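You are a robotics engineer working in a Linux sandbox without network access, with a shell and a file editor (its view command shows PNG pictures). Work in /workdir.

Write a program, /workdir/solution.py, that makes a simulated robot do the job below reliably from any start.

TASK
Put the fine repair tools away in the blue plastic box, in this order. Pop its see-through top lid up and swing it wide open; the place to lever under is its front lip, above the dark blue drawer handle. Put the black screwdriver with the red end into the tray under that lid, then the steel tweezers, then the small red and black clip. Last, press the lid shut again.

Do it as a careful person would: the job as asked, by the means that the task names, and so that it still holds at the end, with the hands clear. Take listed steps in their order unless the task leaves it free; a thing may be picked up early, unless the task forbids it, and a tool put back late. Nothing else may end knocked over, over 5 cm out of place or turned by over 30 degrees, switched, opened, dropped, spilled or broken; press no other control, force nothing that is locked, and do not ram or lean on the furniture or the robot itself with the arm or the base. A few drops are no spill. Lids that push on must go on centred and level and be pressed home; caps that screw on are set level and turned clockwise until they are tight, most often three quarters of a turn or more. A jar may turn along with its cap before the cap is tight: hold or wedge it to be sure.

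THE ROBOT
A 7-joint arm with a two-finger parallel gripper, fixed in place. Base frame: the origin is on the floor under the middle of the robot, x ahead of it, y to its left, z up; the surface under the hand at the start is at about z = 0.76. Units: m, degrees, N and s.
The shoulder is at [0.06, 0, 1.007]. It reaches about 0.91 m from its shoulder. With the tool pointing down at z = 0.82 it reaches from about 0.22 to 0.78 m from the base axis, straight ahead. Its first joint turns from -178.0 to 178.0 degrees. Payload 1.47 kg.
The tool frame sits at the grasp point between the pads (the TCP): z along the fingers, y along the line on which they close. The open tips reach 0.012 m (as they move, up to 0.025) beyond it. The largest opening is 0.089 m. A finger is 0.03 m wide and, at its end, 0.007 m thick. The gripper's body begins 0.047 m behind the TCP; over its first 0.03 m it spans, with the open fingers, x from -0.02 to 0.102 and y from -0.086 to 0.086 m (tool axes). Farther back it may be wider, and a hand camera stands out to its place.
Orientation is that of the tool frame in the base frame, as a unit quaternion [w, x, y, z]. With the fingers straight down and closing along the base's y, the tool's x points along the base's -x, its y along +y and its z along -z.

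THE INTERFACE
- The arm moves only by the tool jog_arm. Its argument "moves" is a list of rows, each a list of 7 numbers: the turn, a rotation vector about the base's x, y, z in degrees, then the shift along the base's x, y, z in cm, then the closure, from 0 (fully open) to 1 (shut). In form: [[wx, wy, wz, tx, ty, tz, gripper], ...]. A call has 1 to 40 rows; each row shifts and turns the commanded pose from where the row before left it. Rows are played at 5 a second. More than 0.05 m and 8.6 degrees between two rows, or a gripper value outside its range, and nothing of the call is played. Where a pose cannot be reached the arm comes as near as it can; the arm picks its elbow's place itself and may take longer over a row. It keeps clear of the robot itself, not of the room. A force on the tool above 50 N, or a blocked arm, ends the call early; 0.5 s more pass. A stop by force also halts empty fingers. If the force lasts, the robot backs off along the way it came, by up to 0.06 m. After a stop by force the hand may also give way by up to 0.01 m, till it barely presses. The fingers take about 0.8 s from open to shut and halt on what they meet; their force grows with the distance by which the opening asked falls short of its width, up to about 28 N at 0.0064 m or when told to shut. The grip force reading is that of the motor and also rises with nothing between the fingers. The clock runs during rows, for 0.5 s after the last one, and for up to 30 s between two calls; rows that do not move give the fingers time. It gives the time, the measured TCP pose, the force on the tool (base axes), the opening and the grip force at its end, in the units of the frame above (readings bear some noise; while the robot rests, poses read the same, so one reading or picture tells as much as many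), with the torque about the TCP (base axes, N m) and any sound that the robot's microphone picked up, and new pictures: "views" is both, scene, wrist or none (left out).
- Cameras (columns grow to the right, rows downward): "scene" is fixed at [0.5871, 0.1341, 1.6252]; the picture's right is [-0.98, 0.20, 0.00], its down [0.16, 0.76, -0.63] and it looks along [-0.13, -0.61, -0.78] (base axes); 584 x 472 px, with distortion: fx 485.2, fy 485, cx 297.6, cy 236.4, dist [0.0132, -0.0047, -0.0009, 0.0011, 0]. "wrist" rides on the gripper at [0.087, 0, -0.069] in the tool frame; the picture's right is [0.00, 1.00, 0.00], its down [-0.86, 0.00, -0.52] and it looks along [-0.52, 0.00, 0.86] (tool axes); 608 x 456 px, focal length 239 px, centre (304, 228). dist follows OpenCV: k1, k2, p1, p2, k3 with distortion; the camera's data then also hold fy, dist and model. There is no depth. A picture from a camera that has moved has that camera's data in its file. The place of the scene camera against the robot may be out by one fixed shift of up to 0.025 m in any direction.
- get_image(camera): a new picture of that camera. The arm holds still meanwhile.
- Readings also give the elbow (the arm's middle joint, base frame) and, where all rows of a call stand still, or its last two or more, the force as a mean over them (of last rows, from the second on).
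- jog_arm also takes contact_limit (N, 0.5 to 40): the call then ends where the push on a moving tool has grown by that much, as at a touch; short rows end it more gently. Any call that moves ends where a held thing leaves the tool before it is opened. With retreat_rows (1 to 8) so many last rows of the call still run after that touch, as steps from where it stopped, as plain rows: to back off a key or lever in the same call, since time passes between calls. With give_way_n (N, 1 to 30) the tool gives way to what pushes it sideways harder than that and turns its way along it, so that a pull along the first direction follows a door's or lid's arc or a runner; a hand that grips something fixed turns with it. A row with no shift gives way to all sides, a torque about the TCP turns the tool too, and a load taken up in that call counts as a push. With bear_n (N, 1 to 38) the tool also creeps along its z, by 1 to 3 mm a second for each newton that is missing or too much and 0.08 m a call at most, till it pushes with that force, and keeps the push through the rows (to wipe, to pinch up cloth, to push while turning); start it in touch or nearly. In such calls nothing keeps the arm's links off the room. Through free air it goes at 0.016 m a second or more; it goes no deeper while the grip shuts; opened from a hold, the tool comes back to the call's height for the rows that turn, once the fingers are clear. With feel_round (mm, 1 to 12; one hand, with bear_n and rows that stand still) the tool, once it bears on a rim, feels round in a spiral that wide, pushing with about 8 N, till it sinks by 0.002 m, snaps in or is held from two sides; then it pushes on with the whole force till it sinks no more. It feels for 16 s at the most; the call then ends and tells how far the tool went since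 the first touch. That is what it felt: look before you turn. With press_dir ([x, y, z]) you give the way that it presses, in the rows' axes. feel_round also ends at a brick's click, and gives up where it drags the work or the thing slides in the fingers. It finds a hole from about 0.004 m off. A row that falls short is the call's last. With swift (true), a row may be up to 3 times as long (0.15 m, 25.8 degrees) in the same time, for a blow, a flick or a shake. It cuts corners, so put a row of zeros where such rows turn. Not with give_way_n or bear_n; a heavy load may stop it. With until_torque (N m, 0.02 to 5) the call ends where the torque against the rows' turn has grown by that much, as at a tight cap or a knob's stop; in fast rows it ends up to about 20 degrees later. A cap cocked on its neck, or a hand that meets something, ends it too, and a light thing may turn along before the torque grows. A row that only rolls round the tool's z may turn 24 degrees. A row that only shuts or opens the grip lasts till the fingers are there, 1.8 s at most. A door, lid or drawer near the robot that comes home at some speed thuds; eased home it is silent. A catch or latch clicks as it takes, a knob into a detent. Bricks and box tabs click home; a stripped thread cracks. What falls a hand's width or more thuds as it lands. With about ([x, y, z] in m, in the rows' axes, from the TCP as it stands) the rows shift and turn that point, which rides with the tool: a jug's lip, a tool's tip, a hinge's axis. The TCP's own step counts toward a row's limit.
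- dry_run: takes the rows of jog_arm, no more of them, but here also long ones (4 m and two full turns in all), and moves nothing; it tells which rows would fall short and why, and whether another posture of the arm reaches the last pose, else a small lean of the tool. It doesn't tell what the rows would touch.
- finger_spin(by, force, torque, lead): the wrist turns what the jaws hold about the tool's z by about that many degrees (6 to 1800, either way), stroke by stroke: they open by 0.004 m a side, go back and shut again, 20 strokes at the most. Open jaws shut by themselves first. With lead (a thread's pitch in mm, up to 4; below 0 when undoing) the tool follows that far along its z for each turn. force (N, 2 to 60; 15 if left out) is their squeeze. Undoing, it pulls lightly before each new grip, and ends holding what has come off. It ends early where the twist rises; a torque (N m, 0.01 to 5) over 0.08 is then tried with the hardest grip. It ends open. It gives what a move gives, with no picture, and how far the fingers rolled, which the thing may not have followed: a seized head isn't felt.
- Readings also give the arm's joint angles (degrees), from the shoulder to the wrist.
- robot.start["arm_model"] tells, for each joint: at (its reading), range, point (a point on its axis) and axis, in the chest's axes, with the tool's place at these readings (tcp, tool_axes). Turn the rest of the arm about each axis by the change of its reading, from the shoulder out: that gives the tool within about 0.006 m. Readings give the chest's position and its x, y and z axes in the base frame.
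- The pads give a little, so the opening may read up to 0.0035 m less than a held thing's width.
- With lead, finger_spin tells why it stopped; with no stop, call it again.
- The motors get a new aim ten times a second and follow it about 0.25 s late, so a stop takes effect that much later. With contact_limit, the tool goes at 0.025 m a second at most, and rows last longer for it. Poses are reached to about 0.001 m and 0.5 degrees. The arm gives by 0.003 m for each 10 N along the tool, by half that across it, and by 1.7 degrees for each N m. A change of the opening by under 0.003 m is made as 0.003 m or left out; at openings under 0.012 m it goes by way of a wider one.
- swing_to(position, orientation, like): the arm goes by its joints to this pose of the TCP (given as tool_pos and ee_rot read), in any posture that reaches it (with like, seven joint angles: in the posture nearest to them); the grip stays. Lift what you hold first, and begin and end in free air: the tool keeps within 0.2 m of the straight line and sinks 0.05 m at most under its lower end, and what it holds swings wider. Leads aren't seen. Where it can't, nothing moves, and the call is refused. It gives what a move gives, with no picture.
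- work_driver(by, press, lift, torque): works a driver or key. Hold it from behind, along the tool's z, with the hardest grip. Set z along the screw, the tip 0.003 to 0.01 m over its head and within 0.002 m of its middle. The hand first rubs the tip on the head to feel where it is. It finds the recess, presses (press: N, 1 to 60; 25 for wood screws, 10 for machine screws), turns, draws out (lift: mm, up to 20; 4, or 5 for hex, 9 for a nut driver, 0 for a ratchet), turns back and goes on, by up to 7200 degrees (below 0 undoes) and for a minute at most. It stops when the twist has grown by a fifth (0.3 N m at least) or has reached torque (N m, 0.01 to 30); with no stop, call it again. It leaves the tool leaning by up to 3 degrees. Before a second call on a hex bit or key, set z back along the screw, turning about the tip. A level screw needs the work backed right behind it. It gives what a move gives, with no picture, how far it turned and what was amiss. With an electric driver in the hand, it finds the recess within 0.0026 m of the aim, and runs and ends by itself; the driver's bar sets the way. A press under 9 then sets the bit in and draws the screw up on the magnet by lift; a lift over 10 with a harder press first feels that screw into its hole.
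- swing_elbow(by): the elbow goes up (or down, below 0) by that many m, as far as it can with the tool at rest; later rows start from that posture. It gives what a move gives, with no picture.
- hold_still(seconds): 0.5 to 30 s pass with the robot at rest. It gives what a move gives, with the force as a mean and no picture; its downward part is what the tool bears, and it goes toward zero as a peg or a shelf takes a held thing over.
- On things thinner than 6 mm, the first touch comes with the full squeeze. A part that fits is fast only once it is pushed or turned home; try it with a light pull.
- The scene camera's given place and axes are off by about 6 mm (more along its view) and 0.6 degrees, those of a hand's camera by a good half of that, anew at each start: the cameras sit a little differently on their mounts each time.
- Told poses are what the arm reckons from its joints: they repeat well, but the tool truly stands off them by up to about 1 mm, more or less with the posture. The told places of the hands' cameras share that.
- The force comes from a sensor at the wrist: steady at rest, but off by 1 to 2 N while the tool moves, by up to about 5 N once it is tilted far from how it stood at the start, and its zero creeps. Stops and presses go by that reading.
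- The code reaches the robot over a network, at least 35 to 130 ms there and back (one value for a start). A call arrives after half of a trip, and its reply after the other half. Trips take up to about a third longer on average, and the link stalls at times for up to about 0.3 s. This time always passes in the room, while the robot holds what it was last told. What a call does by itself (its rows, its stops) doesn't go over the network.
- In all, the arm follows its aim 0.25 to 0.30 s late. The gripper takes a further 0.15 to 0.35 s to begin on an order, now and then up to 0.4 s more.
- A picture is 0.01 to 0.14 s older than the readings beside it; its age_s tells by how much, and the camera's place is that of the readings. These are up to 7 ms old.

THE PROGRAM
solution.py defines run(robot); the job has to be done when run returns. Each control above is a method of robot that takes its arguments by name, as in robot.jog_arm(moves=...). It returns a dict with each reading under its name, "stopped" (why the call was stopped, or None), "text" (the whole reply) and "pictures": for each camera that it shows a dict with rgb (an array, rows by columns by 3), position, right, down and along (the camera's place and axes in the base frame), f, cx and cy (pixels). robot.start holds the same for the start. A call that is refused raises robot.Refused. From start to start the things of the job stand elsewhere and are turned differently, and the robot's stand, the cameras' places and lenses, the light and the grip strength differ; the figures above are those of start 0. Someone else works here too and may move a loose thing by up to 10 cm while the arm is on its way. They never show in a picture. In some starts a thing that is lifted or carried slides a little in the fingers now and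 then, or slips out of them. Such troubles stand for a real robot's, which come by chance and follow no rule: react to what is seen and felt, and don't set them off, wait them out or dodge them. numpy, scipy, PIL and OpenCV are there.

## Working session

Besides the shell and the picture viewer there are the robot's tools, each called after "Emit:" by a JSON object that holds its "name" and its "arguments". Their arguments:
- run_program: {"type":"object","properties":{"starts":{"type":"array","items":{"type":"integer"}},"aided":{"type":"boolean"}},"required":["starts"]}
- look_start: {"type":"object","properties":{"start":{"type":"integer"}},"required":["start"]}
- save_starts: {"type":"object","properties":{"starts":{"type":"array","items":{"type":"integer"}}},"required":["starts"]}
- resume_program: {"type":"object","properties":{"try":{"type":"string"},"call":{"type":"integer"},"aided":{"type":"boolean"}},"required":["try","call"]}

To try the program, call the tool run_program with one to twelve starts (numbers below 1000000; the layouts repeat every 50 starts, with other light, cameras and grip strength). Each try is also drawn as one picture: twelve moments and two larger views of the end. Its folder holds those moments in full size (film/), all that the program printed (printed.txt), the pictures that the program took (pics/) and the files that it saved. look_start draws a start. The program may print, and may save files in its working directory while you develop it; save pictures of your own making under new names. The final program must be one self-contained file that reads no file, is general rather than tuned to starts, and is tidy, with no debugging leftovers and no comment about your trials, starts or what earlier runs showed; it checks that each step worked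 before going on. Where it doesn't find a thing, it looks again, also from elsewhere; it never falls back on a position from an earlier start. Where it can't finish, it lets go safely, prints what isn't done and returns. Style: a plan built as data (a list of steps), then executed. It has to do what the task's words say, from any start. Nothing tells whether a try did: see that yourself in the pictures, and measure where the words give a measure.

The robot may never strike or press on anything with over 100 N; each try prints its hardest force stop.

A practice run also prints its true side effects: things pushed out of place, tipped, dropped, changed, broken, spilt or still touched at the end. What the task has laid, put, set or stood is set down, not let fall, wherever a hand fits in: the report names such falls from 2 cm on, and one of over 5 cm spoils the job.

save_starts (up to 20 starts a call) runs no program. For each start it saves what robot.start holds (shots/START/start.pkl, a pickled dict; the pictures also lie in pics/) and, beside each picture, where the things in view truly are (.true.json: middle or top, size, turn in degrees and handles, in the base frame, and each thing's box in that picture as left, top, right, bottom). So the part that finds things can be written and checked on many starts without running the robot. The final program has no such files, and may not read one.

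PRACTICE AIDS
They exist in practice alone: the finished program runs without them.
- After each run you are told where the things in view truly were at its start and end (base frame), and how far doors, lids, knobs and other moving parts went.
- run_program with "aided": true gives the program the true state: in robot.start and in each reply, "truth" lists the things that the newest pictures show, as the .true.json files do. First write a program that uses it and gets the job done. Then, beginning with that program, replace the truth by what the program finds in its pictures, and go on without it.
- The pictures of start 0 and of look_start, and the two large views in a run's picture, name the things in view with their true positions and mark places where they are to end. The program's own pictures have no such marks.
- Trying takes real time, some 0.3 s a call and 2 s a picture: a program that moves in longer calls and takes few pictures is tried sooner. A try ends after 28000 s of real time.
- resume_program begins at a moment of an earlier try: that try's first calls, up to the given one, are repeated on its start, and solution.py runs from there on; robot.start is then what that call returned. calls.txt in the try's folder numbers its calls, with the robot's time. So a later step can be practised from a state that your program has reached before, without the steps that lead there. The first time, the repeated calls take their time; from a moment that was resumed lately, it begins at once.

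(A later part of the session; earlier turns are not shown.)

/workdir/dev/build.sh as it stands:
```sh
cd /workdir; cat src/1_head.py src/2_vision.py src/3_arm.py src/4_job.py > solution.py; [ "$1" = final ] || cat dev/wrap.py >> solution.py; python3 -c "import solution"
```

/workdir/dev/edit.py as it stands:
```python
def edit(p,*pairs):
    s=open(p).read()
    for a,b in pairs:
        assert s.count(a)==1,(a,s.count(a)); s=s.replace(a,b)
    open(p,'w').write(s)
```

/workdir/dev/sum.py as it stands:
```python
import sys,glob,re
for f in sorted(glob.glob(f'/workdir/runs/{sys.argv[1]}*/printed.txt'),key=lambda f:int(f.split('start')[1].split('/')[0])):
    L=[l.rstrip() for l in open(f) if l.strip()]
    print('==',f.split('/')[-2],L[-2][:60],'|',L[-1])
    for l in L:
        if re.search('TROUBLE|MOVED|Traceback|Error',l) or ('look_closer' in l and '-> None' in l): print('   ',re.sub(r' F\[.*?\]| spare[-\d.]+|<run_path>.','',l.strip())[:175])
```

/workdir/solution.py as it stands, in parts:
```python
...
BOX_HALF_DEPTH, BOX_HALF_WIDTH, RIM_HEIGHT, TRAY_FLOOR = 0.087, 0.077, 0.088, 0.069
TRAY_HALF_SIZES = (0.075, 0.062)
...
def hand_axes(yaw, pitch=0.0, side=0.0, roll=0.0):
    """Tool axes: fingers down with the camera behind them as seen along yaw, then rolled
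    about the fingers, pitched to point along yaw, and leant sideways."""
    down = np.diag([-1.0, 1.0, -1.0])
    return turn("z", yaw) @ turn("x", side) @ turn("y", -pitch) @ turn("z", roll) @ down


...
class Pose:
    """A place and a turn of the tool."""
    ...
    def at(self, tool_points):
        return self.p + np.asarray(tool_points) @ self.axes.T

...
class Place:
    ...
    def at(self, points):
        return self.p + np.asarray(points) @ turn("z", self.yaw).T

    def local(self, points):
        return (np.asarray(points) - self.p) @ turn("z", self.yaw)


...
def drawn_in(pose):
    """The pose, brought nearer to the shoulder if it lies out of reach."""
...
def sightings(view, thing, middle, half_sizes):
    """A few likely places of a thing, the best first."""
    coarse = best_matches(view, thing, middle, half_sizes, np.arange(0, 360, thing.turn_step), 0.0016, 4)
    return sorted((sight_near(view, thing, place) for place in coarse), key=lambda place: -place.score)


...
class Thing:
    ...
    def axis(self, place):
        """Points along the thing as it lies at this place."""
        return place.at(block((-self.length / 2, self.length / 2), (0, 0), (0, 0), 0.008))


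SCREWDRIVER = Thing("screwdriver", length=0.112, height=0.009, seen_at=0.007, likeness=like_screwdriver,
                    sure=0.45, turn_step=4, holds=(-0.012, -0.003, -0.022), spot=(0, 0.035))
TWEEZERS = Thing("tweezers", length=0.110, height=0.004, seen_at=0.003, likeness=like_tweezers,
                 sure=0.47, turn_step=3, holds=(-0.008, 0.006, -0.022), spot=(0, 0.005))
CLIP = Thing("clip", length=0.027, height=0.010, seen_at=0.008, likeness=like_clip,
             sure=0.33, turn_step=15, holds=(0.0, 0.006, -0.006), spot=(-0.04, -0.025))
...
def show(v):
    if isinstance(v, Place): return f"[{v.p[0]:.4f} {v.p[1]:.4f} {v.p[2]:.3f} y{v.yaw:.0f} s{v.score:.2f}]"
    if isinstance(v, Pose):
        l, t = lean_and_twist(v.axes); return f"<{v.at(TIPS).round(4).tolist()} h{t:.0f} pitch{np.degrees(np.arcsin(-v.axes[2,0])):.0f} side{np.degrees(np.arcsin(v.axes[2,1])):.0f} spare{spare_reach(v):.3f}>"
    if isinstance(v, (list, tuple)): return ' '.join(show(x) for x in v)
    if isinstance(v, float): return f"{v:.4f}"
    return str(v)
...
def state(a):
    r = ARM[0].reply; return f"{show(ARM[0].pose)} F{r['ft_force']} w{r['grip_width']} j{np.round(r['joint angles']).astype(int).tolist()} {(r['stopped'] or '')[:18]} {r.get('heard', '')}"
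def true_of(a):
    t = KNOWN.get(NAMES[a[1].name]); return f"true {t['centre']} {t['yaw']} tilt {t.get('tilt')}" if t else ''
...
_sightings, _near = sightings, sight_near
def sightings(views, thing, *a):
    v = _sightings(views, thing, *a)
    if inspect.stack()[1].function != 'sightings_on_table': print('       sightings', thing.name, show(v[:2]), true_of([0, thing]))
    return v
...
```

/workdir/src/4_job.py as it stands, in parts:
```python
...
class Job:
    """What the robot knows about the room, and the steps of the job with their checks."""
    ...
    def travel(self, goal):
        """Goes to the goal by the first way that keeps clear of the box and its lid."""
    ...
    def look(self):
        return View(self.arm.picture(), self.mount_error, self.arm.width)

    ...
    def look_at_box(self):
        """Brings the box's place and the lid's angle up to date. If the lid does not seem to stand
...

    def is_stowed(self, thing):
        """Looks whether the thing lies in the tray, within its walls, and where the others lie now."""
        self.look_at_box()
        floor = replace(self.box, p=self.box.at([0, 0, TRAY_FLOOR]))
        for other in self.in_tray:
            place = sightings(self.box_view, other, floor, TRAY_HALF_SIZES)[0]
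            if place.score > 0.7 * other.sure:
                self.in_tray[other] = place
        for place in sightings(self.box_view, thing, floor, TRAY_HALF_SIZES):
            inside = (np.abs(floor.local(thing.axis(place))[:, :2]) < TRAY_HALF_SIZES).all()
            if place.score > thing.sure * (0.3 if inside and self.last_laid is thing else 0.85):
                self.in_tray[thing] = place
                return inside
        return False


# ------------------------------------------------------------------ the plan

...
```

```bash
cd /workdir && cat > dev/margins.py <<'E'
import glob,re,sys,numpy as np
np.set_printoptions(precision=4,suppress=True,linewidth=200)
M={}
def add(k,v,r): M.setdefault(k,[]).append((v,r))
for f in sorted(sum([glob.glob(f'/workdir/runs/{p}*/printed.txt') for p in sys.argv[1:]],[])):
    r=f.split('/')[-2].replace('_start','/'); L=[l for l in open(f) if l.strip()]
    T=[l for l in L if ' touch ' in l]
    if T: add('rim touch',float(T[0].split('->')[1].split()[0]),r)
    for l in L:
        m=re.search(r'(near|sightings|look_closer) (\w+) (?:-> )?\[(\S+) (\S+) (\S+) y(\S+) s(\S+)\].*true \[(\S+), (\S+), (\S+)\]',l)
        if m:
            k,n=m[1],m[2]; x,y,z,_,s,tx,ty,tz=map(float,m.groups()[2:]); e=np.hypot(x-tx,y-ty)
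            lvl='held' if z>0.85 else 'tray' if z>0.8 else 'table'
            if e<0.015: add(f'{k} {n} {lvl} score',s,r); add(f'{k} {n} {lvl} err',round(e,4),r)
            else: add(f'{k} {n} {lvl} FALSE',s,r)
        m=re.search(r'look_at_box  -> None \[(\S+) (\S+) \S+ y(\S+) s(\S+)\] lid (\S+) true (\S+) \[(\S+), (\S+),',l)
        if m:
            x,y,yaw,s,lid,tl,tx,ty=map(float,m.groups()); add('box dx',round(x-tx,4),r); add('box dy',round(y-ty,4),r); add('box yaw',yaw,r)
            if 40<tl<80: add('lifted',tl,r)
            if tl>80: add('wide',tl,r)
    F=[l for l in L if ' feel ' in l]; add('final click',int('click' in F[-1] or 'click' in F[-2]),r)
for k in sorted(M):
    v=sorted(M[k])
    print(f'{k:36}{len(v):4}', *( [f'{a:g}({b})' for a,b in v[:3]] if not k.endswith(('err','FALSE')) else []),'..',*([f'{a:g}({b})' for a,b in v[-3:]] if not k.endswith('score') else []))
E
python3 dev/margins.py 013 014 015 016_start1[0-5] 016_start177 016_start184 016_start223 017
```

```text
box dx                               337 -0.0052(013/78) -0.005(013/78) -0.005(013/78) .. 0.0041(017/173) 0.0041(017/173) 0.0043(017/173)
box dy                               337 -0.0027(014/110) -0.0025(017/173) -0.0025(017/173) .. 0.0037(013/69) 0.0037(013/69) 0.0041(013/69)
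box yaw                              337 -1(013/54) -1(013/54) -1(013/65) .. 1(016/123) 1(016/123) 1(016/223)
final click                           45 1(013/54) 1(013/56) 1(013/58) .. 1(017/169) 1(017/173) 1(017/219)
lifted                                45 67.3(013/69) 67.4(015/132) 67.5(015/127) .. 68.5(014/100) 68.6(015/135) 68.7(017/173)
look_closer clip table err            57 .. 0.0038(013/69) 0.0044(016/184) 0.0049(013/69)
look_closer clip table score          57 0.22(015/123) 0.3(016/223) 0.33(017/173) ..
look_closer screwdriver table err     49 .. 0.0026(013/69) 0.0026(015/135) 0.0031(015/133)
look_closer screwdriver table score   49 0.52(015/127) 0.55(014/121) 0.55(016/114) ..
look_closer tweezers table err        51 .. 0.0039(013/78) 0.0042(014/102) 0.005(016/177)
look_closer tweezers table score      51 0.38(014/102) 0.38(014/116) 0.38(016/119) ..
near clip held FALSE                  28 .. 0(016/184) 0(017/169) 0(017/173)
near clip held err                    17 .. 0.0054(013/54) 0.0068(013/68) 0.0091(016/223)
near clip held score                  17 0.02(016/119) 0.03(015/135) 0.04(013/54) ..
near clip table FALSE                  1 .. 0(016/151)
near clip table err                  160 .. 0.0035(015/133) 0.0035(016/119) 0.0038(013/69)
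near clip table score                160 0.08(014/101) 0.1(015/127) 0.1(015/134) ..
near screwdriver held err             45 .. 0.0061(015/135) 0.0071(013/78) 0.0079(016/177)
near screwdriver held score           45 0.39(013/65) 0.4(013/78) 0.4(014/112) ..
near screwdriver table err           147 .. 0.0047(016/106) 0.0051(015/135) 0.0066(013/78)
near screwdriver table score         147 0.49(014/110) 0.49(016/106) 0.5(015/127) ..
near tweezers held FALSE               7 .. 0.24(016/106) 0.26(013/73) 0.26(015/130)
near tweezers held err                38 .. 0.0017(013/69) 0.0019(014/117) 0.0019(015/132)
near tweezers held score              38 0.15(016/119) 0.16(014/116) 0.18(013/54) ..
near tweezers table FALSE              3 .. 0.06(014/100) 0.06(015/130) 0.07(013/73)
near tweezers table err              143 .. 0.0039(014/112) 0.0048(013/78) 0.0064(015/136)
near tweezers table score            143 0.05(015/136) 0.35(014/105) 0.38(014/100) ..
rim touch                             45 -0.0031(013/69) -0.0029(013/78) -0.0027(016/114) .. 0.0009(017/169) 0.0015(014/100) 0.0029(017/173)
sightings clip table FALSE             1 .. 0.16(015/123)
sightings clip table err               2 .. 0.0032(016/123) 0.0041(015/123)
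sightings clip table score             2 0.12(016/123) 0.15(015/123) ..
sightings clip tray FALSE             12 .. 0(016/119) 0(016/151) 0(017/169)
sightings clip tray err               45 .. 0.0055(016/184) 0.0058(013/78) 0.0065(016/137)
sightings clip tray score             45 0.54(015/134) 0.59(015/127) 0.6(013/54) ..
sightings screwdriver table FALSE      1 .. 0.22(015/127)
sightings screwdriver table err        7 .. 0.0019(013/56) 0.0021(015/124) 0.0021(016/137)
sightings screwdriver table score      7 0.52(015/127) 0.59(013/56) 0.61(015/124) ..
sightings screwdriver tray FALSE       5 .. 0.02(017/219) 0.02(017/219) 0.03(017/169)
sightings screwdriver tray err        77 .. 0.0061(016/137) 0.0066(016/137) 0.0069(017/219)
sightings screwdriver tray score      77 0.03(017/219) 0.15(017/219) 0.22(017/169) ..
sightings tweezers table FALSE         3 .. 0.11(013/58) 0.15(013/58) 0.26(013/58)
sightings tweezers tray FALSE          6 .. 0.21(014/100) 0.21(015/130) 0.22(015/136)
sightings tweezers tray err           64 .. 0.0053(014/101) 0.006(017/173) 0.0067(017/173)
sightings tweezers tray score         64 0.43(013/78) 0.46(014/100) 0.51(014/101) ..
wide                                 202 89(016/123) 89(016/123) 89(016/123) .. 92.3(017/173) 92.4(017/173) 92.4(017/173)
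```

```bash
cd /workdir && grep -h -B0 'near tweezers \[.* 0\.8[5-9]' runs/015_start130/printed.txt runs/013_start73/printed.txt runs/016_start106/printed.txt | cut -c1-130; python3 - <<'E'
exec(open('dev/edit.py').read())
s=open('src/4_job.py').read()
a=s.index('    def is_stowed(self, thing):'); b=s.index('# ------------------------------------------------------------------ the plan')
s=s[:a]+'''    def tray_views(self):
        """Views of the tray, taken as they are needed: from the front, then from straight above."""
        self.look_at_box()
        yield self.box_view
        self.travel(drawn_in(Pose(self.box.at([-0.08, 0.025, 0.19]), hand_axes(self.box.yaw - 25, 25, roll=180))))
        yield self.look()

    def is_stowed(self, thing):
        """Looks whether the thing lies in the tray, within its walls, and where the others lie now."""
        for view in self.tray_views():
            floor = replace(self.box, p=self.box.at([0, 0, TRAY_FLOOR]))
            for other in self.in_tray:
                place = sightings(view, other, floor, TRAY_HALF_SIZES)[0]
                if place.score > 0.7 * other.sure:
                    self.in_tray[other] = place
            for place in sightings(view, thing, floor, TRAY_HALF_SIZES):
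                inside = (np.abs(floor.local(thing.axis(place))[:, :2]) < TRAY_HALF_SIZES).all()
                if place.score > thing.sure * (0.3 if inside and self.last_laid is thing else 0.85):
                    self.in_tray[thing] = place
                    return inside
        return False


'''+s[b:]
open('src/4_job.py','w').write(s)
open('dev/top.py','w').write('''
_tv = Job.tray_views
def tray_views(job):
    views = list(_tv(job)); floor = replace(job.box, p=job.box.at([0, 0, TRAY_FLOOR]))
    print('   TOP', state(0))
    for t in (SCREWDRIVER, TWEEZERS, CLIP):
        print('   TOP', t.name, show(_sightings(views[1], t, floor, TRAY_HALF_SIZES)[:2]), true_of([0, t]))
    return views
Job.tray_views = tray_views
''')
E
sh dev/build.sh && cat dev/top.py >> solution.py
```

```text
       near tweezers [0.5241 -0.5630 0.872 y-2 s0.26] true [0.372, -0.355, 0.76] 74.0 tilt 2
--
       near tweezers [0.5256 -0.4657 0.871 y0 s0.26] true [0.31, -0.249, 0.76] -1.0 tilt 2
--
       near tweezers [0.5741 -0.4688 0.870 y1 s0.24] true [0.568, -0.097, 0.76] -145.0 tilt 2
```

Emit:
{"name": "run_program", "arguments": {"starts": [164,166,219,150], "aided": true}}

```text
start 164: the program ran to its end; ended at 387 s after 129 calls; force stops 0; side effects: none; picture: runs/018_start164/film.png
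truly, at the start (base frame, m): organiser lid middle [0.574, -0.57, 0.871], turned to -0.0 degrees (shut 0.0, open 95.0); precision screwdriver middle [0.787, -0.255, 0.767], turned 55.0 degrees; steel tweezers middle [0.352, -0.514, 0.76], turned -117.0 degrees; red clip middle [0.384, -0.447, 0.765], turned -158.0 degrees; loose phone speaker middle [0.35, -0.25, 0.762], turned -90.0 degrees
truly, at the end (base frame, m): organiser lid middle [0.573, -0.57, 0.871], turned to -0.0 degrees (shut 0.0, open 95.0); precision screwdriver middle [0.576, -0.534, 0.834], turned 0.0 degrees; organiser top tray top [0.574, -0.57, 0.829], turned -92.0 degrees; steel tweezers middle [0.574, -0.571, 0.83], turned 1.0 degrees; red clip middle [0.533, -0.608, 0.835], turned -175.0 degrees; tweezer leg middle [0.577, -0.571, 0.834], turned to -0.0 degrees (shut 0.0, open 4.0); blue organiser box middle [0.574, -0.57, 0.804], turned -90.0 degrees; organiser drawer middle [0.57, -0.57, 0.784], slid to 0.0 (shut 0.0, open 0.117); loose phone speaker middle [0.35, -0.25, 0.762], turned -90.0 degrees; black test lead middle [0.734, -0.385, 0.765]; red test lead middle [0.762, -0.464, 0.764]; yellow box lid middle [0.75, -0.646, 0.799], turned to -0.0 degrees (shut 0.0, open 110.0); short pry tool middle [0.767, -0.397, 0.764], turned -29.0 degrees; yellow parts box middle [0.75, -0.646, 0.778], turned -113.0 degrees; smart watch middle [0.45, -0.8, 0.765], turned -90.0 degrees; inner tail strap middle [0.483, -0.8, 0.761], turned to 0.0 degrees (shut 0.0, open 80.0)
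truly, parts that move: organiser lid turns from 0 (shut) to 95 (open) degrees: -0 at the start, -0 to 90.6 on the way, -0 at the end; tweezer leg turns from 0 (shut) to 4 (open) degrees: -0 at the start, -0 to -0 on the way, -0 at the end; organiser drawer slides from 0 (shut) to 117 (open) mm: 0 at the start, 0 to 0 on the way, 0 at the end; outer buckle strap turns from 0 (shut) to 80 (open) degrees: -0 at the start, -0 to -0 on the way, -0 at the end; inner buckle strap turns from 0 (shut) to 80 (open) degrees: 0 at the start, 0 to 0 on the way, 0 at the end; inner tail strap turns from 0 (shut) to 80 (open) degrees: 0 at the start, 0 to 0 on the way, 0 at the end; outer tail strap turns from 0 (shut) to 80 (open) degrees: -0 at the start, -0 to -0 on the way, -0 at the end; yellow box lid turns from 0 (shut) to 110 (open) degrees: -0 at the start, -0 to -0 on the way, -0 at the end

start 166: the program ran to its end; ended at 367 s after 123 calls; force stops 0; side effects: none; picture: runs/018_start166/film.png
truly, at the start (base frame, m): organiser lid middle [0.524, -0.42, 0.871], turned to -0.0 degrees (shut 0.0, open 95.0); precision screwdriver middle [0.737, -0.105, 0.767], turned 55.0 degrees; organiser top tray top [0.525, -0.42, 0.829], turned -92.0 degrees; steel tweezers middle [0.456, -0.211, 0.76], turned 137.0 degrees; red clip middle [0.273, -0.501, 0.765], turned -40.0 degrees
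truly, at the end (base frame, m): organiser lid middle [0.523, -0.42, 0.871], turned to -0.0 degrees (shut 0.0, open 95.0); precision screwdriver middle [0.526, -0.385, 0.834], turned 0.0 degrees; organiser top tray top [0.524, -0.42, 0.829], turned -92.0 degrees; steel tweezers middle [0.524, -0.416, 0.83], turned 1.0 degrees; red clip middle [0.484, -0.447, 0.835], turned 1.0 degrees; tweezer leg middle [0.527, -0.416, 0.834], turned to -0.0 degrees (shut 0.0, open 4.0); sim tray middle [0.478, -0.39, 0.772], turned -116.0 degrees; blue organiser box middle [0.524, -0.42, 0.804], turned -90.0 degrees; organiser drawer middle [0.52, -0.42, 0.784], slid to 0.0 (shut 0.0, open 0.117); sim tray middle [0.487, -0.45, 0.772], turned -76.0 degrees; loose phone speaker middle [0.3, -0.1, 0.762], turned -90.0 degrees; black test lead middle [0.684, -0.235, 0.765]; red test lead middle [0.712, -0.314, 0.764]; yellow box lid middle [0.7, -0.496, 0.799], turned to -0.0 degrees (shut 0.0, open 110.0); short pry tool middle [0.717, -0.247, 0.764], turned -29.0 degrees; yellow parts box middle [0.7, -0.496, 0.778], turned -113.0 degrees
truly, parts that move: organiser lid turns from 0 (shut) to 95 (open) degrees: -0 at the start, -0 to 90.4 on the way, -0 at the end; tweezer leg turns from 0 (shut) to 4 (open) degrees: -0 at the start, -0 to -0 on the way, -0 at the end; organiser drawer slides from 0 (shut) to 117 (open) mm: 0 at the start, 0 to 0 on the way, 0 at the end; outer buckle strap turns from 0 (shut) to 80 (open) degrees: -0 at the start, -0 to -0 on the way, -0 at the end; inner buckle strap turns from 0 (shut) to 80 (open) degrees: 0 at the start, 0 to 0 on the way, 0 at the end; inner tail strap turns from 0 (shut) to 80 (open) degrees: 0 at the start, 0 to 0 on the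 way, 0 at the end; outer tail strap turns from 0 (shut) to 80 (open) degrees: -0 at the start, -0 to -0 on the way, -0 at the end; yellow box lid turns from 0 (shut) to 110 (open) degrees: -0 at the start, -0 to -0 on the way, -0 at the end

start 219: the program ran to its end; ended at 429 s after 154 calls; force stops 0; side effects: none; picture: runs/018_start219/film.png
truly, at the start (base frame, m): organiser lid middle [0.524, -0.57, 0.871], turned to -0.0 degrees (shut 0.0, open 95.0); precision screwdriver middle [0.737, -0.255, 0.767], turned 55.0 degrees; organiser top tray top [0.525, -0.57, 0.829], turned -92.0 degrees; steel tweezers middle [0.473, -0.312, 0.76], turned 137.0 degrees; red clip middle [0.39, -0.623, 0.765], turned -94.0 degrees
truly, at the end (base frame, m): organiser lid middle [0.524, -0.57, 0.871], turned to -0.0 degrees (shut 0.0, open 95.0); precision screwdriver middle [0.531, -0.534, 0.834], turned 0.0 degrees; steel tweezers middle [0.525, -0.566, 0.83], turned 0.0 degrees; red clip middle [0.484, -0.609, 0.835], turned -89.0 degrees; tweezer leg middle [0.528, -0.566, 0.834], turned to -0.0 degrees (shut 0.0, open 4.0); blue organiser box middle [0.525, -0.57, 0.804], turned -90.0 degrees; organiser drawer middle [0.521, -0.57, 0.784], slid to 0.0 (shut 0.0, open 0.117); loose phone speaker middle [0.3, -0.25, 0.762], turned -90.0 degrees; black test lead middle [0.684, -0.385, 0.765]; red test lead middle [0.712, -0.464, 0.764]; yellow box lid middle [0.7, -0.646, 0.799], turned to -0.0 degrees (shut 0.0, open 110.0); short pry tool middle [0.717, -0.397, 0.764], turned -29.0 degrees; yellow parts box middle [0.7, -0.646, 0.778], turned -113.0 degrees; smart watch middle [0.4, -0.8, 0.765], turned -90.0 degrees; inner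 tail strap middle [0.433, -0.8, 0.761], turned to 0.0 degrees (shut 0.0, open 80.0); outer tail strap middle [0.458, -0.8, 0.761], turned to -0.0 degrees (shut 0.0, open 80.0)
truly, parts that move: organiser lid turns from 0 (shut) to 95 (open) degrees: -0 at the start, -0 to 90.7 on the way, -0 at the end; tweezer leg turns from 0 (shut) to 4 (open) degrees: -0 at the start, -0 to 0.1 on the way, -0 at the end; organiser drawer slides from 0 (shut) to 117 (open) mm: 0 at the start, 0 to 0 on the way, 0 at the end; outer buckle strap turns from 0 (shut) to 80 (open) degrees: -0 at the start, -0 to -0 on the way, -0 at the end; inner buckle strap turns from 0 (shut) to 80 (open) degrees: 0 at the start, 0 to 0 on the way, 0 at the end; inner tail strap turns from 0 (shut) to 80 (open) degrees: 0 at the start, 0 to 0 on the way, 0 at the end; outer tail strap turns from 0 (shut) to 80 (open) degrees: -0 at the start, -0 to -0 on the way, -0 at the end; yellow box lid turns from 0 (shut) to 110 (open) degrees: -0 at the start, -0 to -0 on the way, -0 at the end

start 150: the program ran to its end; ended at 365 s after 123 calls; force stops 0; side effects: none; picture: runs/018_start150/film.png
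truly, at the start (base frame, m): organiser lid middle [0.524, -0.52, 0.871], turned to -0.0 degrees (shut 0.0, open 95.0); precision screwdriver middle [0.737, -0.205, 0.767], turned 55.0 degrees; organiser top tray top [0.525, -0.52, 0.829], turned -92.0 degrees; steel tweezers middle [0.487, -0.177, 0.76], turned 24.0 degrees; red clip middle [0.348, -0.187, 0.765], turned -44.0 degrees
truly, at the end (base frame, m): organiser lid middle [0.524, -0.52, 0.871], turned to -0.0 degrees (shut 0.0, open 95.0); precision screwdriver middle [0.525, -0.484, 0.834], turned 0.0 degrees; organiser top tray top [0.525, -0.52, 0.829], turned -92.0 degrees; steel tweezers middle [0.523, -0.516, 0.83], turned 0.0 degrees; red clip middle [0.48, -0.546, 0.835], turned 180.0 degrees; tweezer leg middle [0.526, -0.516, 0.834], turned to -0.0 degrees (shut 0.0, open 4.0); blue organiser box middle [0.525, -0.52, 0.804], turned -90.0 degrees; organiser drawer middle [0.52, -0.52, 0.784], slid to 0.0 (shut 0.0, open 0.117); loose phone speaker middle [0.3, -0.2, 0.762], turned -90.0 degrees; black test lead middle [0.684, -0.335, 0.765]; red test lead middle [0.712, -0.414, 0.764]; yellow box lid middle [0.7, -0.596, 0.799], turned to -0.0 degrees (shut 0.0, open 110.0); short pry tool middle [0.717, -0.347, 0.764], turned -29.0 degrees; yellow parts box middle [0.7, -0.596, 0.778], turned -113.0 degrees; smart watch middle [0.4, -0.75, 0.765], turned -90.0 degrees; inner tail strap middle [0.433, -0.75, 0.761], turned to 0.0 degrees (shut 0.0, open 80.0)
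truly, parts that move: organiser lid turns from 0 (shut) to 95 (open) degrees: -0 at the start, -0 to 89.6 on the way, -0 at the end; tweezer leg turns from 0 (shut) to 4 (open) degrees: -0 at the start, -0 to -0 on the way, -0 at the end; organiser drawer slides from 0 (shut) to 117 (open) mm: 0 at the start, 0 to 0 on the way, 0 at the end; outer buckle strap turns from 0 (shut) to 80 (open) degrees: -0 at the start, -0 to -0 on the way, -0 at the end; inner buckle strap turns from 0 (shut) to 80 (open) degrees: 0 at the start, 0 to 0 on the way, 0 at the end; inner tail strap turns from 0 (shut) to 80 (open) degrees: 0 at the start, 0 to 0 on the way, 0 at the end; outer tail strap turns from 0 (shut) to 80 (open) degrees: -0 at the start, -0 to -0 on the way, -0 at the end; yellow box lid turns from 0 (shut) to 110 (open) degrees: -0 at the start, -0 to -0 on the way, -0 at the end
```

```bash
cd /workdir && python3 dev/sum.py 018 | cut -c1-150; for r in runs/018_*; do echo $r; grep -h TOP $r/printed.txt | sed -E 's/ 0\.829//g; s/ tilt.*//; s/ F\[[^]]*\]//' | cut -c1-140; done
```

```text
== 018_start150 All three tools are in the tray and the lid is shut. | cpu 80 clock 365.2
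== 018_start164 All three tools are in the tray and the lid is shut. | cpu 86 clock 386.8
== 018_start166 All three tools are in the tray and the lid is shut. | cpu 80 clock 366.6
== 018_start219 All three tools are in the tray and the lid is shut. | cpu 97 clock 428.9
    MOVED red clip [0.39, -0.623, 0.765] -94.0 -> [0.397, -0.559, 0.765] -96.0 0 at near red clip
    TROUBLE Trouble: the clip is no longer there <[0.3886, -0.6229, 0.805] h-0 pitch0 side0> w0.0448 j[-46, 64, -38, 48, 35, 76, 106]   None
runs/018_start150
   TOP <[0.4518, -0.5007, 0.9274] h155 pitch-25 side-0 spare0.164> w0.0884 j[-39, 18, -18, 105, 29, 39, -51]  
   TOP screwdriver [0.5244 -0.4814 y1 s0.70] [0.4511 -0.5258 y-120 s0.06] true [0.525, -0.484, 0.834] 0.0
   TOP tweezers [0.4529 -0.5037 y93 s0.14] [0.5205 -0.4896 y-3 s0.14] true [0.487, -0.177, 0.76] 24.0
   TOP clip [0.4418 -0.5896 y0 s0.00] [0.4418 -0.5896 y0 s0.00] true [0.348, -0.187, 0.765] -44.0
   TOP <[0.4536, -0.4999, 0.9275] h155 pitch-25 side-0 spare0.162> w0.0884 j[-41, 18, -16, 105, 28, 39, -49]  
   TOP screwdriver [0.5241 -0.4816 y1 s0.71] [0.4518 -0.5262 y-118 s0.05] true [0.525, -0.484, 0.834] 0.0
   TOP tweezers [0.5221 -0.5126 y1 s0.74] [0.4531 -0.4992 y93 s0.11] true [0.523, -0.516, 0.83] 0.0
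   TOP clip [0.4414 -0.5894 y0 s0.00] [0.4414 -0.5894 y0 s0.00] true [0.348, -0.187, 0.765] -44.0
   TOP <[0.4514, -0.4989, 0.9281] h155 pitch-25 side-0 spare0.165> w0.0884 j[-48, 17, -8, 106, 25, 38, -48]  
   TOP screwdriver [0.5249 -0.4813 y0 s0.70] [0.5232 -0.5272 y19 s0.08] true [0.525, -0.484, 0.834] 0.0
   TOP tweezers [0.5240 -0.5128 y0 s0.73] [0.5282 -0.4816 y178 s0.10] true [0.523, -0.516, 0.83] 0.0
   TOP clip [0.4820 -0.5441 y177 s0.56] [0.4418 -0.5896 y0 s0.00] true [0.48, -0.546, 0.835] 180.0
runs/018_start164
   TOP <[0.5046, -0.5501, 0.927] h155 pitch-25 side-0 spare0.095> w0.0887 j[-62, 31, 9, 86, 11, 42, -36]  
   TOP screwdriver [0.5749 -0.5329 y0 s0.73] [0.6210 -0.5075 y-160 s0.03] true [0.576, -0.534, 0.834] 0.0
   TOP tweezers [0.5743 -0.5324 y1 s0.13] [0.6429 -0.5876 y-80 s0.11] true [0.352, -0.514, 0.76] -117.0
   TOP clip [0.4925 -0.6398 y0 s0.00] [0.4925 -0.6398 y0 s0.00] true [0.384, -0.447, 0.765] -158.0
   TOP <[0.5022, -0.5497, 0.9273] h155 pitch-25 side-0 spare0.097> w0.0887 j[-49, 31, -7, 86, 23, 44, -44]  
   TOP screwdriver [0.5746 -0.5329 y1 s0.72] [0.6249 -0.5156 y-151 s0.03] true [0.576, -0.534, 0.834] 0.0
   TOP tweezers [0.5731 -0.5697 y1 s0.82] [0.5720 -0.5324 y1 s0.13] true [0.574, -0.571, 0.83] 1.0
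   TOP clip [0.4923 -0.6398 y0 s0.00] [0.4923 -0.6398 y0 s0.00] true [0.384, -0.447, 0.765] -158.0
   TOP <[0.5021, -0.5501, 0.9269] h155 pitch-25 side-0 spare0.096> w0.0887 j[-59, 31, 6, 86, 13, 42, -38]  
   TOP screwdriver [0.5745 -0.5332 y0 s0.71] [0.5717 -0.5884 y23 s0.07] true [0.576, -0.534, 0.834] 0.0
   TOP tweezers [0.5717 -0.5701 y1 s0.81] [0.5692 -0.5327 y1 s0.14] true [0.574, -0.571, 0.83] 1.0
   TOP clip [0.5339 -0.6066 y-176 s0.65] [0.4925 -0.6398 y0 s0.00] true [0.533, -0.608, 0.835] -175.0
runs/018_start166
   TOP <[0.4522, -0.4001, 0.9274] h156 pitch-25 side-0 spare0.240> w0.0888 j[92, -4, -140, 125, 15, 30, -36]  
   TOP screwdriver [0.5243 -0.3858 y1 s0.69] [0.5741 -0.3647 y-153 s0.01] true [0.526, -0.385, 0.834] 0.0
   TOP tweezers [0.5245 -0.3930 y-173 s0.15] [0.5966 -0.4296 y88 s0.14] true [0.456, -0.211, 0.76] 137.0
   TOP clip [0.4434 -0.4907 y1 s0.00] [0.4434 -0.4907 y1 s0.00] true [0.273, -0.501, 0.765] -40.0
   TOP <[0.4547, -0.4003, 0.927] h155 pitch-25 side-0 spare0.239> w0.0888 j[96, -4, -143, 125, 15, 30, -35]  
   TOP screwdriver [0.5246 -0.3861 y0 s0.69] [0.4480 -0.4284 y-122 s0.06] true [0.526, -0.385, 0.834] 0.0
   TOP tweezers [0.5234 -0.4171 y0 s0.75] [0.5019 -0.4153 y6 s0.18] true [0.524, -0.416, 0.83] 1.0
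   TOP clip [0.4434 -0.4903 y0 s0.00] [0.4434 -0.4903 y0 s0.00] true [0.273, -0.501, 0.765] -40.0
   TOP <[0.4546, -0.4007, 0.9278] h156 pitch-25 side-0 spare0.238> w0.0888 j[96, -4, -144, 124, 15, 30, -36]  
   TOP screwdriver [0.5246 -0.3861 y1 s0.69] [0.4519 -0.4118 y135 s0.06] true [0.526, -0.385, 0.834] 0.0
   TOP tweezers [0.5219 -0.4171 y1 s0.77] [0.5014 -0.4154 y5 s0.18] true [0.524, -0.416, 0.83] 1.0
   TOP clip [0.4836 -0.4468 y-3 s0.51] [0.4436 -0.4905 y1 s0.00] true [0.484, -0.447, 0.835] 1.0
runs/018_start219
   TOP <[0.455, -0.5507, 0.9273] h154 pitch-25 side-0 spare0.122> w0.0888 j[-51, 26, -9, 94, 26, 42, -48]  
   TOP screwdriver [0.5287 -0.5352 y-0 s0.69] [0.4562 -0.6371 y-28 s0.16] true [0.531, -0.534, 0.834] 0.0
   TOP tweezers [0.6015 -0.5429 y-93 s0.14] [0.5223 -0.5347 y-0 s0.14] true [0.473, -0.312, 0.76] 137.0
   TOP clip [0.4438 -0.6393 y-0 s0.00] [0.4438 -0.6393 y-0 s0.00] true [0.39, -0.623, 0.765] -94.0
   TOP <[0.4543, -0.5497, 0.9279] h155 pitch-25 side-0 spare0.122> w0.0888 j[-46, 26, -15, 93, 29, 44, -51]  
   TOP screwdriver [0.5291 -0.5348 y-0 s0.72] [0.4566 -0.6368 y-28 s0.17] true [0.531, -0.534, 0.834] 0.0
   TOP tweezers [0.5237 -0.5667 y-0 s0.67] [0.6056 -0.5553 y-91 s0.13] true [0.525, -0.566, 0.83] 0.0
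   TOP clip [0.4440 -0.6396 y-0 s0.00] [0.4440 -0.6396 y-0 s0.00] true [0.39, -0.623, 0.765] -94.0
   TOP <[0.4541, -0.5503, 0.9273] h155 pitch-25 side0 spare0.123> w0.0888 j[-50, 25, -10, 94, 26, 42, -49]  
   TOP screwdriver [0.5292 -0.5353 y-0 s0.70] [0.4503 -0.5293 y48 s0.11] true [0.531, -0.534, 0.834] 0.0
   TOP tweezers [0.5222 -0.5667 y0 s0.74] [0.5287 -0.5347 y-0 s0.14] true [0.525, -0.566, 0.83] 0.0
   TOP clip [0.4438 -0.6393 y-0 s0.00] [0.4438 -0.6393 y-0 s0.00] true [0.397, -0.559, 0.765] -96.0
   TOP <[0.4554, -0.5498, 0.928] h155 pitch-25 side0 spare0.122> w0.0888 j[-55, 25, -3, 94, 22, 41, -47]  
   TOP screwdriver [0.5289 -0.5349 y-0 s0.71] [0.4806 -0.5677 y94 s0.12] true [0.531, -0.534, 0.834] 0.0
   TOP tweezers [0.5224 -0.5664 y0 s0.79] [0.6058 -0.5900 y93 s0.16] true [0.525, -0.566, 0.83] 0.0
   TOP clip [0.4832 -0.6073 y-90 s0.66] [0.4440 -0.6395 y-0 s0.00] true [0.484, -0.609, 0.835] -89.0
```

```bash
cd /workdir && ls . dev src && wc -l src/* && cat dev/build.sh
```

```text
.:
dev
pics
runs
shots
solution.py
src
start0
v

dev:
2_vision_v1.py
aided_job.py
build.sh
cc.py
cc2.py
cc2s.py
cl.py
cl2.py
cl3.py
data.py
dn.py
e1.py
e2.py
e3.py
e4.py
edit.py
ev.py
evbox.py
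geo.py
lay.py
lib.py
lidev.py
lidset.pkl
lidset.py
margins.py
mc.py
mc2.py
mont.py
src_013
sum.py
sv.py
sv2.py
top.py
tray.py
tw1.py
tw2.py
tw3.py
tw4.py
wrap.py

src:
1_head.py
2_vision.py
3_arm.py
4_job.py
  207 src/1_head.py
  312 src/2_vision.py
  100 src/3_arm.py
  473 src/4_job.py
 1092 total
cd /workdir; cat src/1_head.py src/2_vision.py src/3_arm.py src/4_job.py > solution.py; [ "$1" = final ] || cat dev/wrap.py >> solution.py; python3 -c "import solution"
```

```bash
cd /workdir && cat src/1_head.py src/3_arm.py
```

```text
"""Put the screwdriver, the tweezers and the clip into the top tray of the blue box.

Lengths are in metres and angles in degrees; places are in the robot's base frame unless
they are said to be in the frame of the tool, the box, the lid or a thing.
"""
from contextlib import suppress
from copy import copy
from dataclasses import dataclass, replace
from itertools import product

import cv2
import numpy as np
from scipy.spatial.transform import Rotation

# The height of the table, and the ranges of x and y in which the box is looked for.
TABLE = 0.76
SEARCHED = (0.15, 0.88), (-0.82, 0.15)
UP = np.array([0.0, 0.0, 1.0])

# The arm: shoulder to wrist, the wrist's sideways offset, and wrist to TCP.
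SHOULDER = np.array([0.06, 0.0, 1.007])
ARM_SPAN, WRIST_OFFSET, HAND_LENGTH = 0.649, 0.076, 0.247

# The gripper, and the points of it that do the work (tool frame).
FULL_OPEN, FINGER_HALF_WIDTH, FINGER_THICKNESS = 0.0888, 0.015, 0.007
TIPS = np.array([0.0, 0.0, 0.0247])
TIPS_BACK_CORNER = np.array([-FINGER_HALF_WIDTH, 0.0, 0.0244])
OPEN_FINGER_TIP = np.array([0.0, FULL_OPEN / 2, 0.012])

# The box. Its frame stands on the table under its middle, with x from the lip to the hinge.
BOX_HALF_DEPTH, BOX_HALF_WIDTH, RIM_HEIGHT, TRAY_FLOOR = 0.087, 0.077, 0.088, 0.069
TRAY_HALF_SIZES = (0.075, 0.062)
HINGE = np.array([BOX_HALF_DEPTH, 0.0, RIM_HEIGHT])
HANDLE = np.array([-0.091, 0.0, 0.039])

# The lid. Its frame is that of the box, moved to the hinge and turned with the lid.
LIP_FRONT, LIP_BOTTOM, LIP_TOP = -0.178, -0.008, 0.007
ROOF_INSIDE, ROOF_OUTSIDE = 0.026, 0.031
LID_UP, LID_LIFTED, LID_WIDE_OPEN = 55.0, 70.0, 91.0


class Trouble(Exception):
    """Something that a step needs did not work out."""


class Slipped(Trouble):
    """The held thing has left the fingers."""


# ------------------------------------------------------------------ geometry

def turn(axis, angle):
    return Rotation.from_euler(axis, angle, degrees=True).as_matrix()


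def wrap(angle):
    return (angle + 180.0) % 360.0 - 180.0


def hand_axes(yaw, pitch=0.0, side=0.0, roll=0.0):
    """Tool axes: fingers down with the camera behind them as seen along yaw, then rolled
    about the fingers, pitched to point along yaw, and leant sideways."""
    down = np.diag([-1.0, 1.0, -1.0])
    return turn("z", yaw) @ turn("x", side) @ turn("y", -pitch) @ turn("z", roll) @ down


@dataclass(frozen=True)
class Pose:
    """A place and a turn of the tool."""
    p: np.ndarray
    axes: np.ndarray

    @staticmethod
    def putting(tool_point, place, axes):
        return Pose(np.asarray(place, float) - axes @ tool_point, axes)

    def at(self, tool_points):
        return self.p + np.asarray(tool_points) @ self.axes.T

    def shifted(self, shift):
        return Pose(self.p + shift, self.axes)

    def at_height(self, z):
        return self.shifted(UP * (z - self.at(TIPS)[2]))


@dataclass(frozen=True)
class Place:
    """Where something stands or lies: its origin, its heading and how well it was seen."""
    p: np.ndarray
    yaw: float
    score: float = 0.0

    def at(self, points):
        return self.p + np.asarray(points) @ turn("z", self.yaw).T

    def local(self, points):
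        return (np.asarray(points) - self.p) @ turn("z", self.yaw)


def on_lid(box, angle, points):
    """Points of the lid's frame in the base frame, with the lid open by that angle."""
    return box.at(HINGE + np.asarray(points) @ turn("y", angle).T)


def bearing(p):
    """The heading of a point as seen from the shoulder."""
    return np.degrees(np.arctan2(p[1] - SHOULDER[1], p[0] - SHOULDER[0]))


def spare_reach(pose):
    """How much farther the arm could still stretch at this pose."""
    arm = pose.at([0, 0, -HAND_LENGTH]) - SHOULDER
    along = arm @ pose.axes[:, 2]
    across = np.sqrt(max(arm @ arm - along ** 2, 0.0))
    return ARM_SPAN - np.hypot(along, across - WRIST_OFFSET)


def wrist_roll(pose):
    """The last joint's angle at this pose, with the elbow up."""
    wrist = pose.at([0, 0, -HAND_LENGTH])
    stretch = ARM_SPAN - spare_reach(pose)
    elbow = (SHOULDER + wrist) / 2 + UP * np.sqrt(max(ARM_SPAN ** 2 - stretch ** 2, 0.0)) / 2
    forearm = (wrist - elbow) @ pose.axes
    return np.degrees(np.arctan2(-forearm[1], forearm[0]))


def reachable(pose):
    return 0.006 < spare_reach(pose) < 0.505 and abs(wrist_roll(pose)) < 165


def drawn_in(pose):
    """The pose, brought nearer to the shoulder if it lies out of reach."""
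    inward = -turn("z", bearing(pose.p))[:, 0]
    for _ in range(60):
        if spare_reach(pose) > 0.008:
            break
        pose = pose.shifted(0.005 * inward)
    return pose


def lean_and_twist(axes):
    """Splits tool axes into a lean from the vertical (rotation vector) and a heading."""
    lean = Rotation.align_vectors([axes[:, 2]], [-UP])[0]
    upright = lean.inv().as_matrix() @ axes
    return lean.as_rotvec(), np.degrees(np.arctan2(-upright[1, 0], -upright[0, 0]))


def angle_between(pose, other):
    return np.degrees(Rotation.from_matrix(pose.axes @ other.axes.T).magnitude())


def between(start, end, step, turn_step=7.0):
    """Poses from start to end in small steps, turning the way that the last joint allows."""
    (lean0, twist0), (lean1, twist1) = lean_and_twist(start.axes), lean_and_twist(end.axes)

    def line(twist, count):
        return [Pose(start.p + s * (end.p - start.p),
                     Rotation.from_rotvec(lean0 + s * (lean1 - lean0)).as_matrix()
                     @ hand_axes(twist0 + s * twist))
                for s in np.linspace(0, 1, count + 1)]

    twist = wrap(twist1 - twist0)
    if np.abs(np.diff([wrist_roll(pose) for pose in line(twist, 8)])).max() > 180:
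        twist -= np.copysign(360.0, twist)
    turning = abs(twist) + np.degrees(np.linalg.norm(lean1 - lean0))
    count = max(1.0, np.linalg.norm(end.p - start.p) / step, turning / turn_step)
    return line(twist, int(np.ceil(count)))[1:]


def block(xs, ys, zs, spacing=0.012):
    """A grid of points that fills a block."""
    axes = [np.linspace(a, b, int(np.ceil((b - a) / spacing)) + 1) for a, b in (xs, ys, zs)]
    return np.stack(np.meshgrid(*axes), -1).reshape(-1, 3)


def finger_points(width):
    """The ends of both fingers (tool frame)."""
    half = width / 2 + FINGER_THICKNESS
    return block((-FINGER_HALF_WIDTH, FINGER_HALF_WIDTH), (-half, half), (0.0, TIPS[2]))


def body_points(width):
    """The rest of the hand (tool frame): knuckles, housing, camera and wrist."""
    half = width / 2
    return np.vstack([block((-0.018, 0.018), (-half - 0.025, half + 0.025), (-0.025, -0.008)),
                      block((-0.020, 0.020), (-half - 0.042, half + 0.042), (-0.077, -0.035)),
                      block((0.060, 0.102), (-0.025, 0.025), (-0.100, -0.050), 0.02),
                      block((-0.040, 0.040), (-0.055, 0.055), (-0.160, -0.077), 0.02),
                      block((-0.075, -0.040), (-0.025, 0.025), (-0.150, -0.085), 0.02),
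                      block((-0.045, 0.045), (-0.045, 0.045), (-0.290, -0.160), 0.03)])


def box_clearance(box, lid_angle, points):
    """The least distance from these points to the box and its lid."""
    def distance(local, low, high):
        return np.linalg.norm(np.maximum(np.maximum(low - local, local - high), 0), axis=1).min()

    local = box.local(points)
    body = distance(local, np.array([HANDLE[0], -BOX_HALF_WIDTH, -1.0]),
                    np.array([BOX_HALF_DEPTH, BOX_HALF_WIDTH, RIM_HEIGHT]))
    lid = distance((local - HINGE) @ turn("y", lid_angle),
                   np.array([LIP_FRONT, -BOX_HALF_WIDTH, -0.003]),
                   np.array([0.0, BOX_HALF_WIDTH, ROOF_OUTSIDE]))
    return min(body, lid)


# ------------------------------------------------------------------ the arm

class Arm:
    """Moves the tool from pose to pose and keeps the robot's latest reply."""

    def __init__(self, robot):
        self.robot = robot
        self.reply = robot.start
        self.opening = FULL_OPEN
        self.holding = False
        self.clicked = False

    @property
    def pose(self):
        w, x, y, z = self.reply["ee_rot"]
        return Pose(np.array(self.reply["tool_pos"]), Rotation.from_quat([x, y, z, w]).as_matrix())

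    @property
    def width(self):
        return self.reply["grip_width"]

    @property
    def loose_opening(self):
        """An opening that frees what is between the fingers."""
        return max(0.022, self.width + 0.01)

    @property
    def closure(self):
        return float(np.clip(1 - self.opening / FULL_OPEN, 0, 1))

    def call(self, control, **arguments):
        try:
            self.reply = control(**arguments)
        except self.robot.Refused as refusal:
            raise Trouble(f"the robot refused a move ({refusal})") from refusal

    def rows(self, poses, step):
        rows, here = [], self.pose
        for goal in poses:
            for pose in between(here, goal, step):
                spin = Rotation.from_matrix(pose.axes @ here.axes.T).as_rotvec(degrees=True)
                rows.append([*spin.tolist(), *((pose.p - here.p) * 100).tolist(), self.closure])
                here = pose
        return rows

    def play(self, rows, **options):
        """Plays the rows and tells whether something stopped them."""
        for first in range(0, len(rows), 40):
            self.call(self.robot.jog_arm, moves=rows[first:first + 40], **options)
            self.clicked |= "click" in str(self.reply.get("heard", ""))
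            if self.holding and self.width < 0.003:
                self.holding = False
                raise Slipped("it slipped out of the fingers")
            if self.reply["stopped"]:
                return True
        return False

    def move(self, *poses, step=0.04):
        """Goes through these poses, in free air."""
        if self.play(self.rows(poses, step)):
            raise Trouble(f"the arm was stopped ({self.reply['stopped']})")
        if np.linalg.norm(self.pose.p - poses[-1].p) > 0.01:
            raise Trouble("the arm fell short of its goal")

    def feel(self, *poses, limit, step=0.002):
        """Goes slowly through these poses and tells whether it met that force on the way."""
        return self.play(self.rows(poses, step), contact_limit=limit)

    def touch(self, goal, beyond, limit):
        """Feels its way to the goal and on by the shift beyond, until it meets something. A stop short
        of the goal may be noise, so it tries again. Tells by how much it stayed short."""
        way = beyond / np.linalg.norm(beyond)
        for _ in range(3):
            stopped = self.feel(goal.shifted(beyond), limit=limit, step=0.001)
            short = (goal.p - self.pose.p) @ way
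            if not stopped or short < 0.001:
                break
        return short

    def set_opening(self, opening):
        if opening != self.opening:
            self.opening = opening
            self.play([[0.0] * 6 + [self.closure]] * 3)

    def swing(self, pose):
        """Goes to the pose by the joints, ending with the elbow up."""
        x, y, z, w = Rotation.from_matrix(pose.axes).as_quat().tolist()
        like = [float(bearing(pose.p)), 10.0, 0.0, 90.0, 0.0, 80.0, float(wrist_roll(pose))]
        self.call(self.robot.swing_to, position=pose.p.tolist(), orientation=[w, x, y, z], like=like)

    def raise_elbow(self):
        """Brings the elbow back up if it has drifted aside."""
        if abs(self.reply["joint angles"][2]) > 20:
            self.call(self.robot.swing_elbow, by=0.2)

    def picture(self):
        self.play([[0.0] * 6 + [self.closure]], views="wrist")
        return self.reply["pictures"]["wrist"]
```

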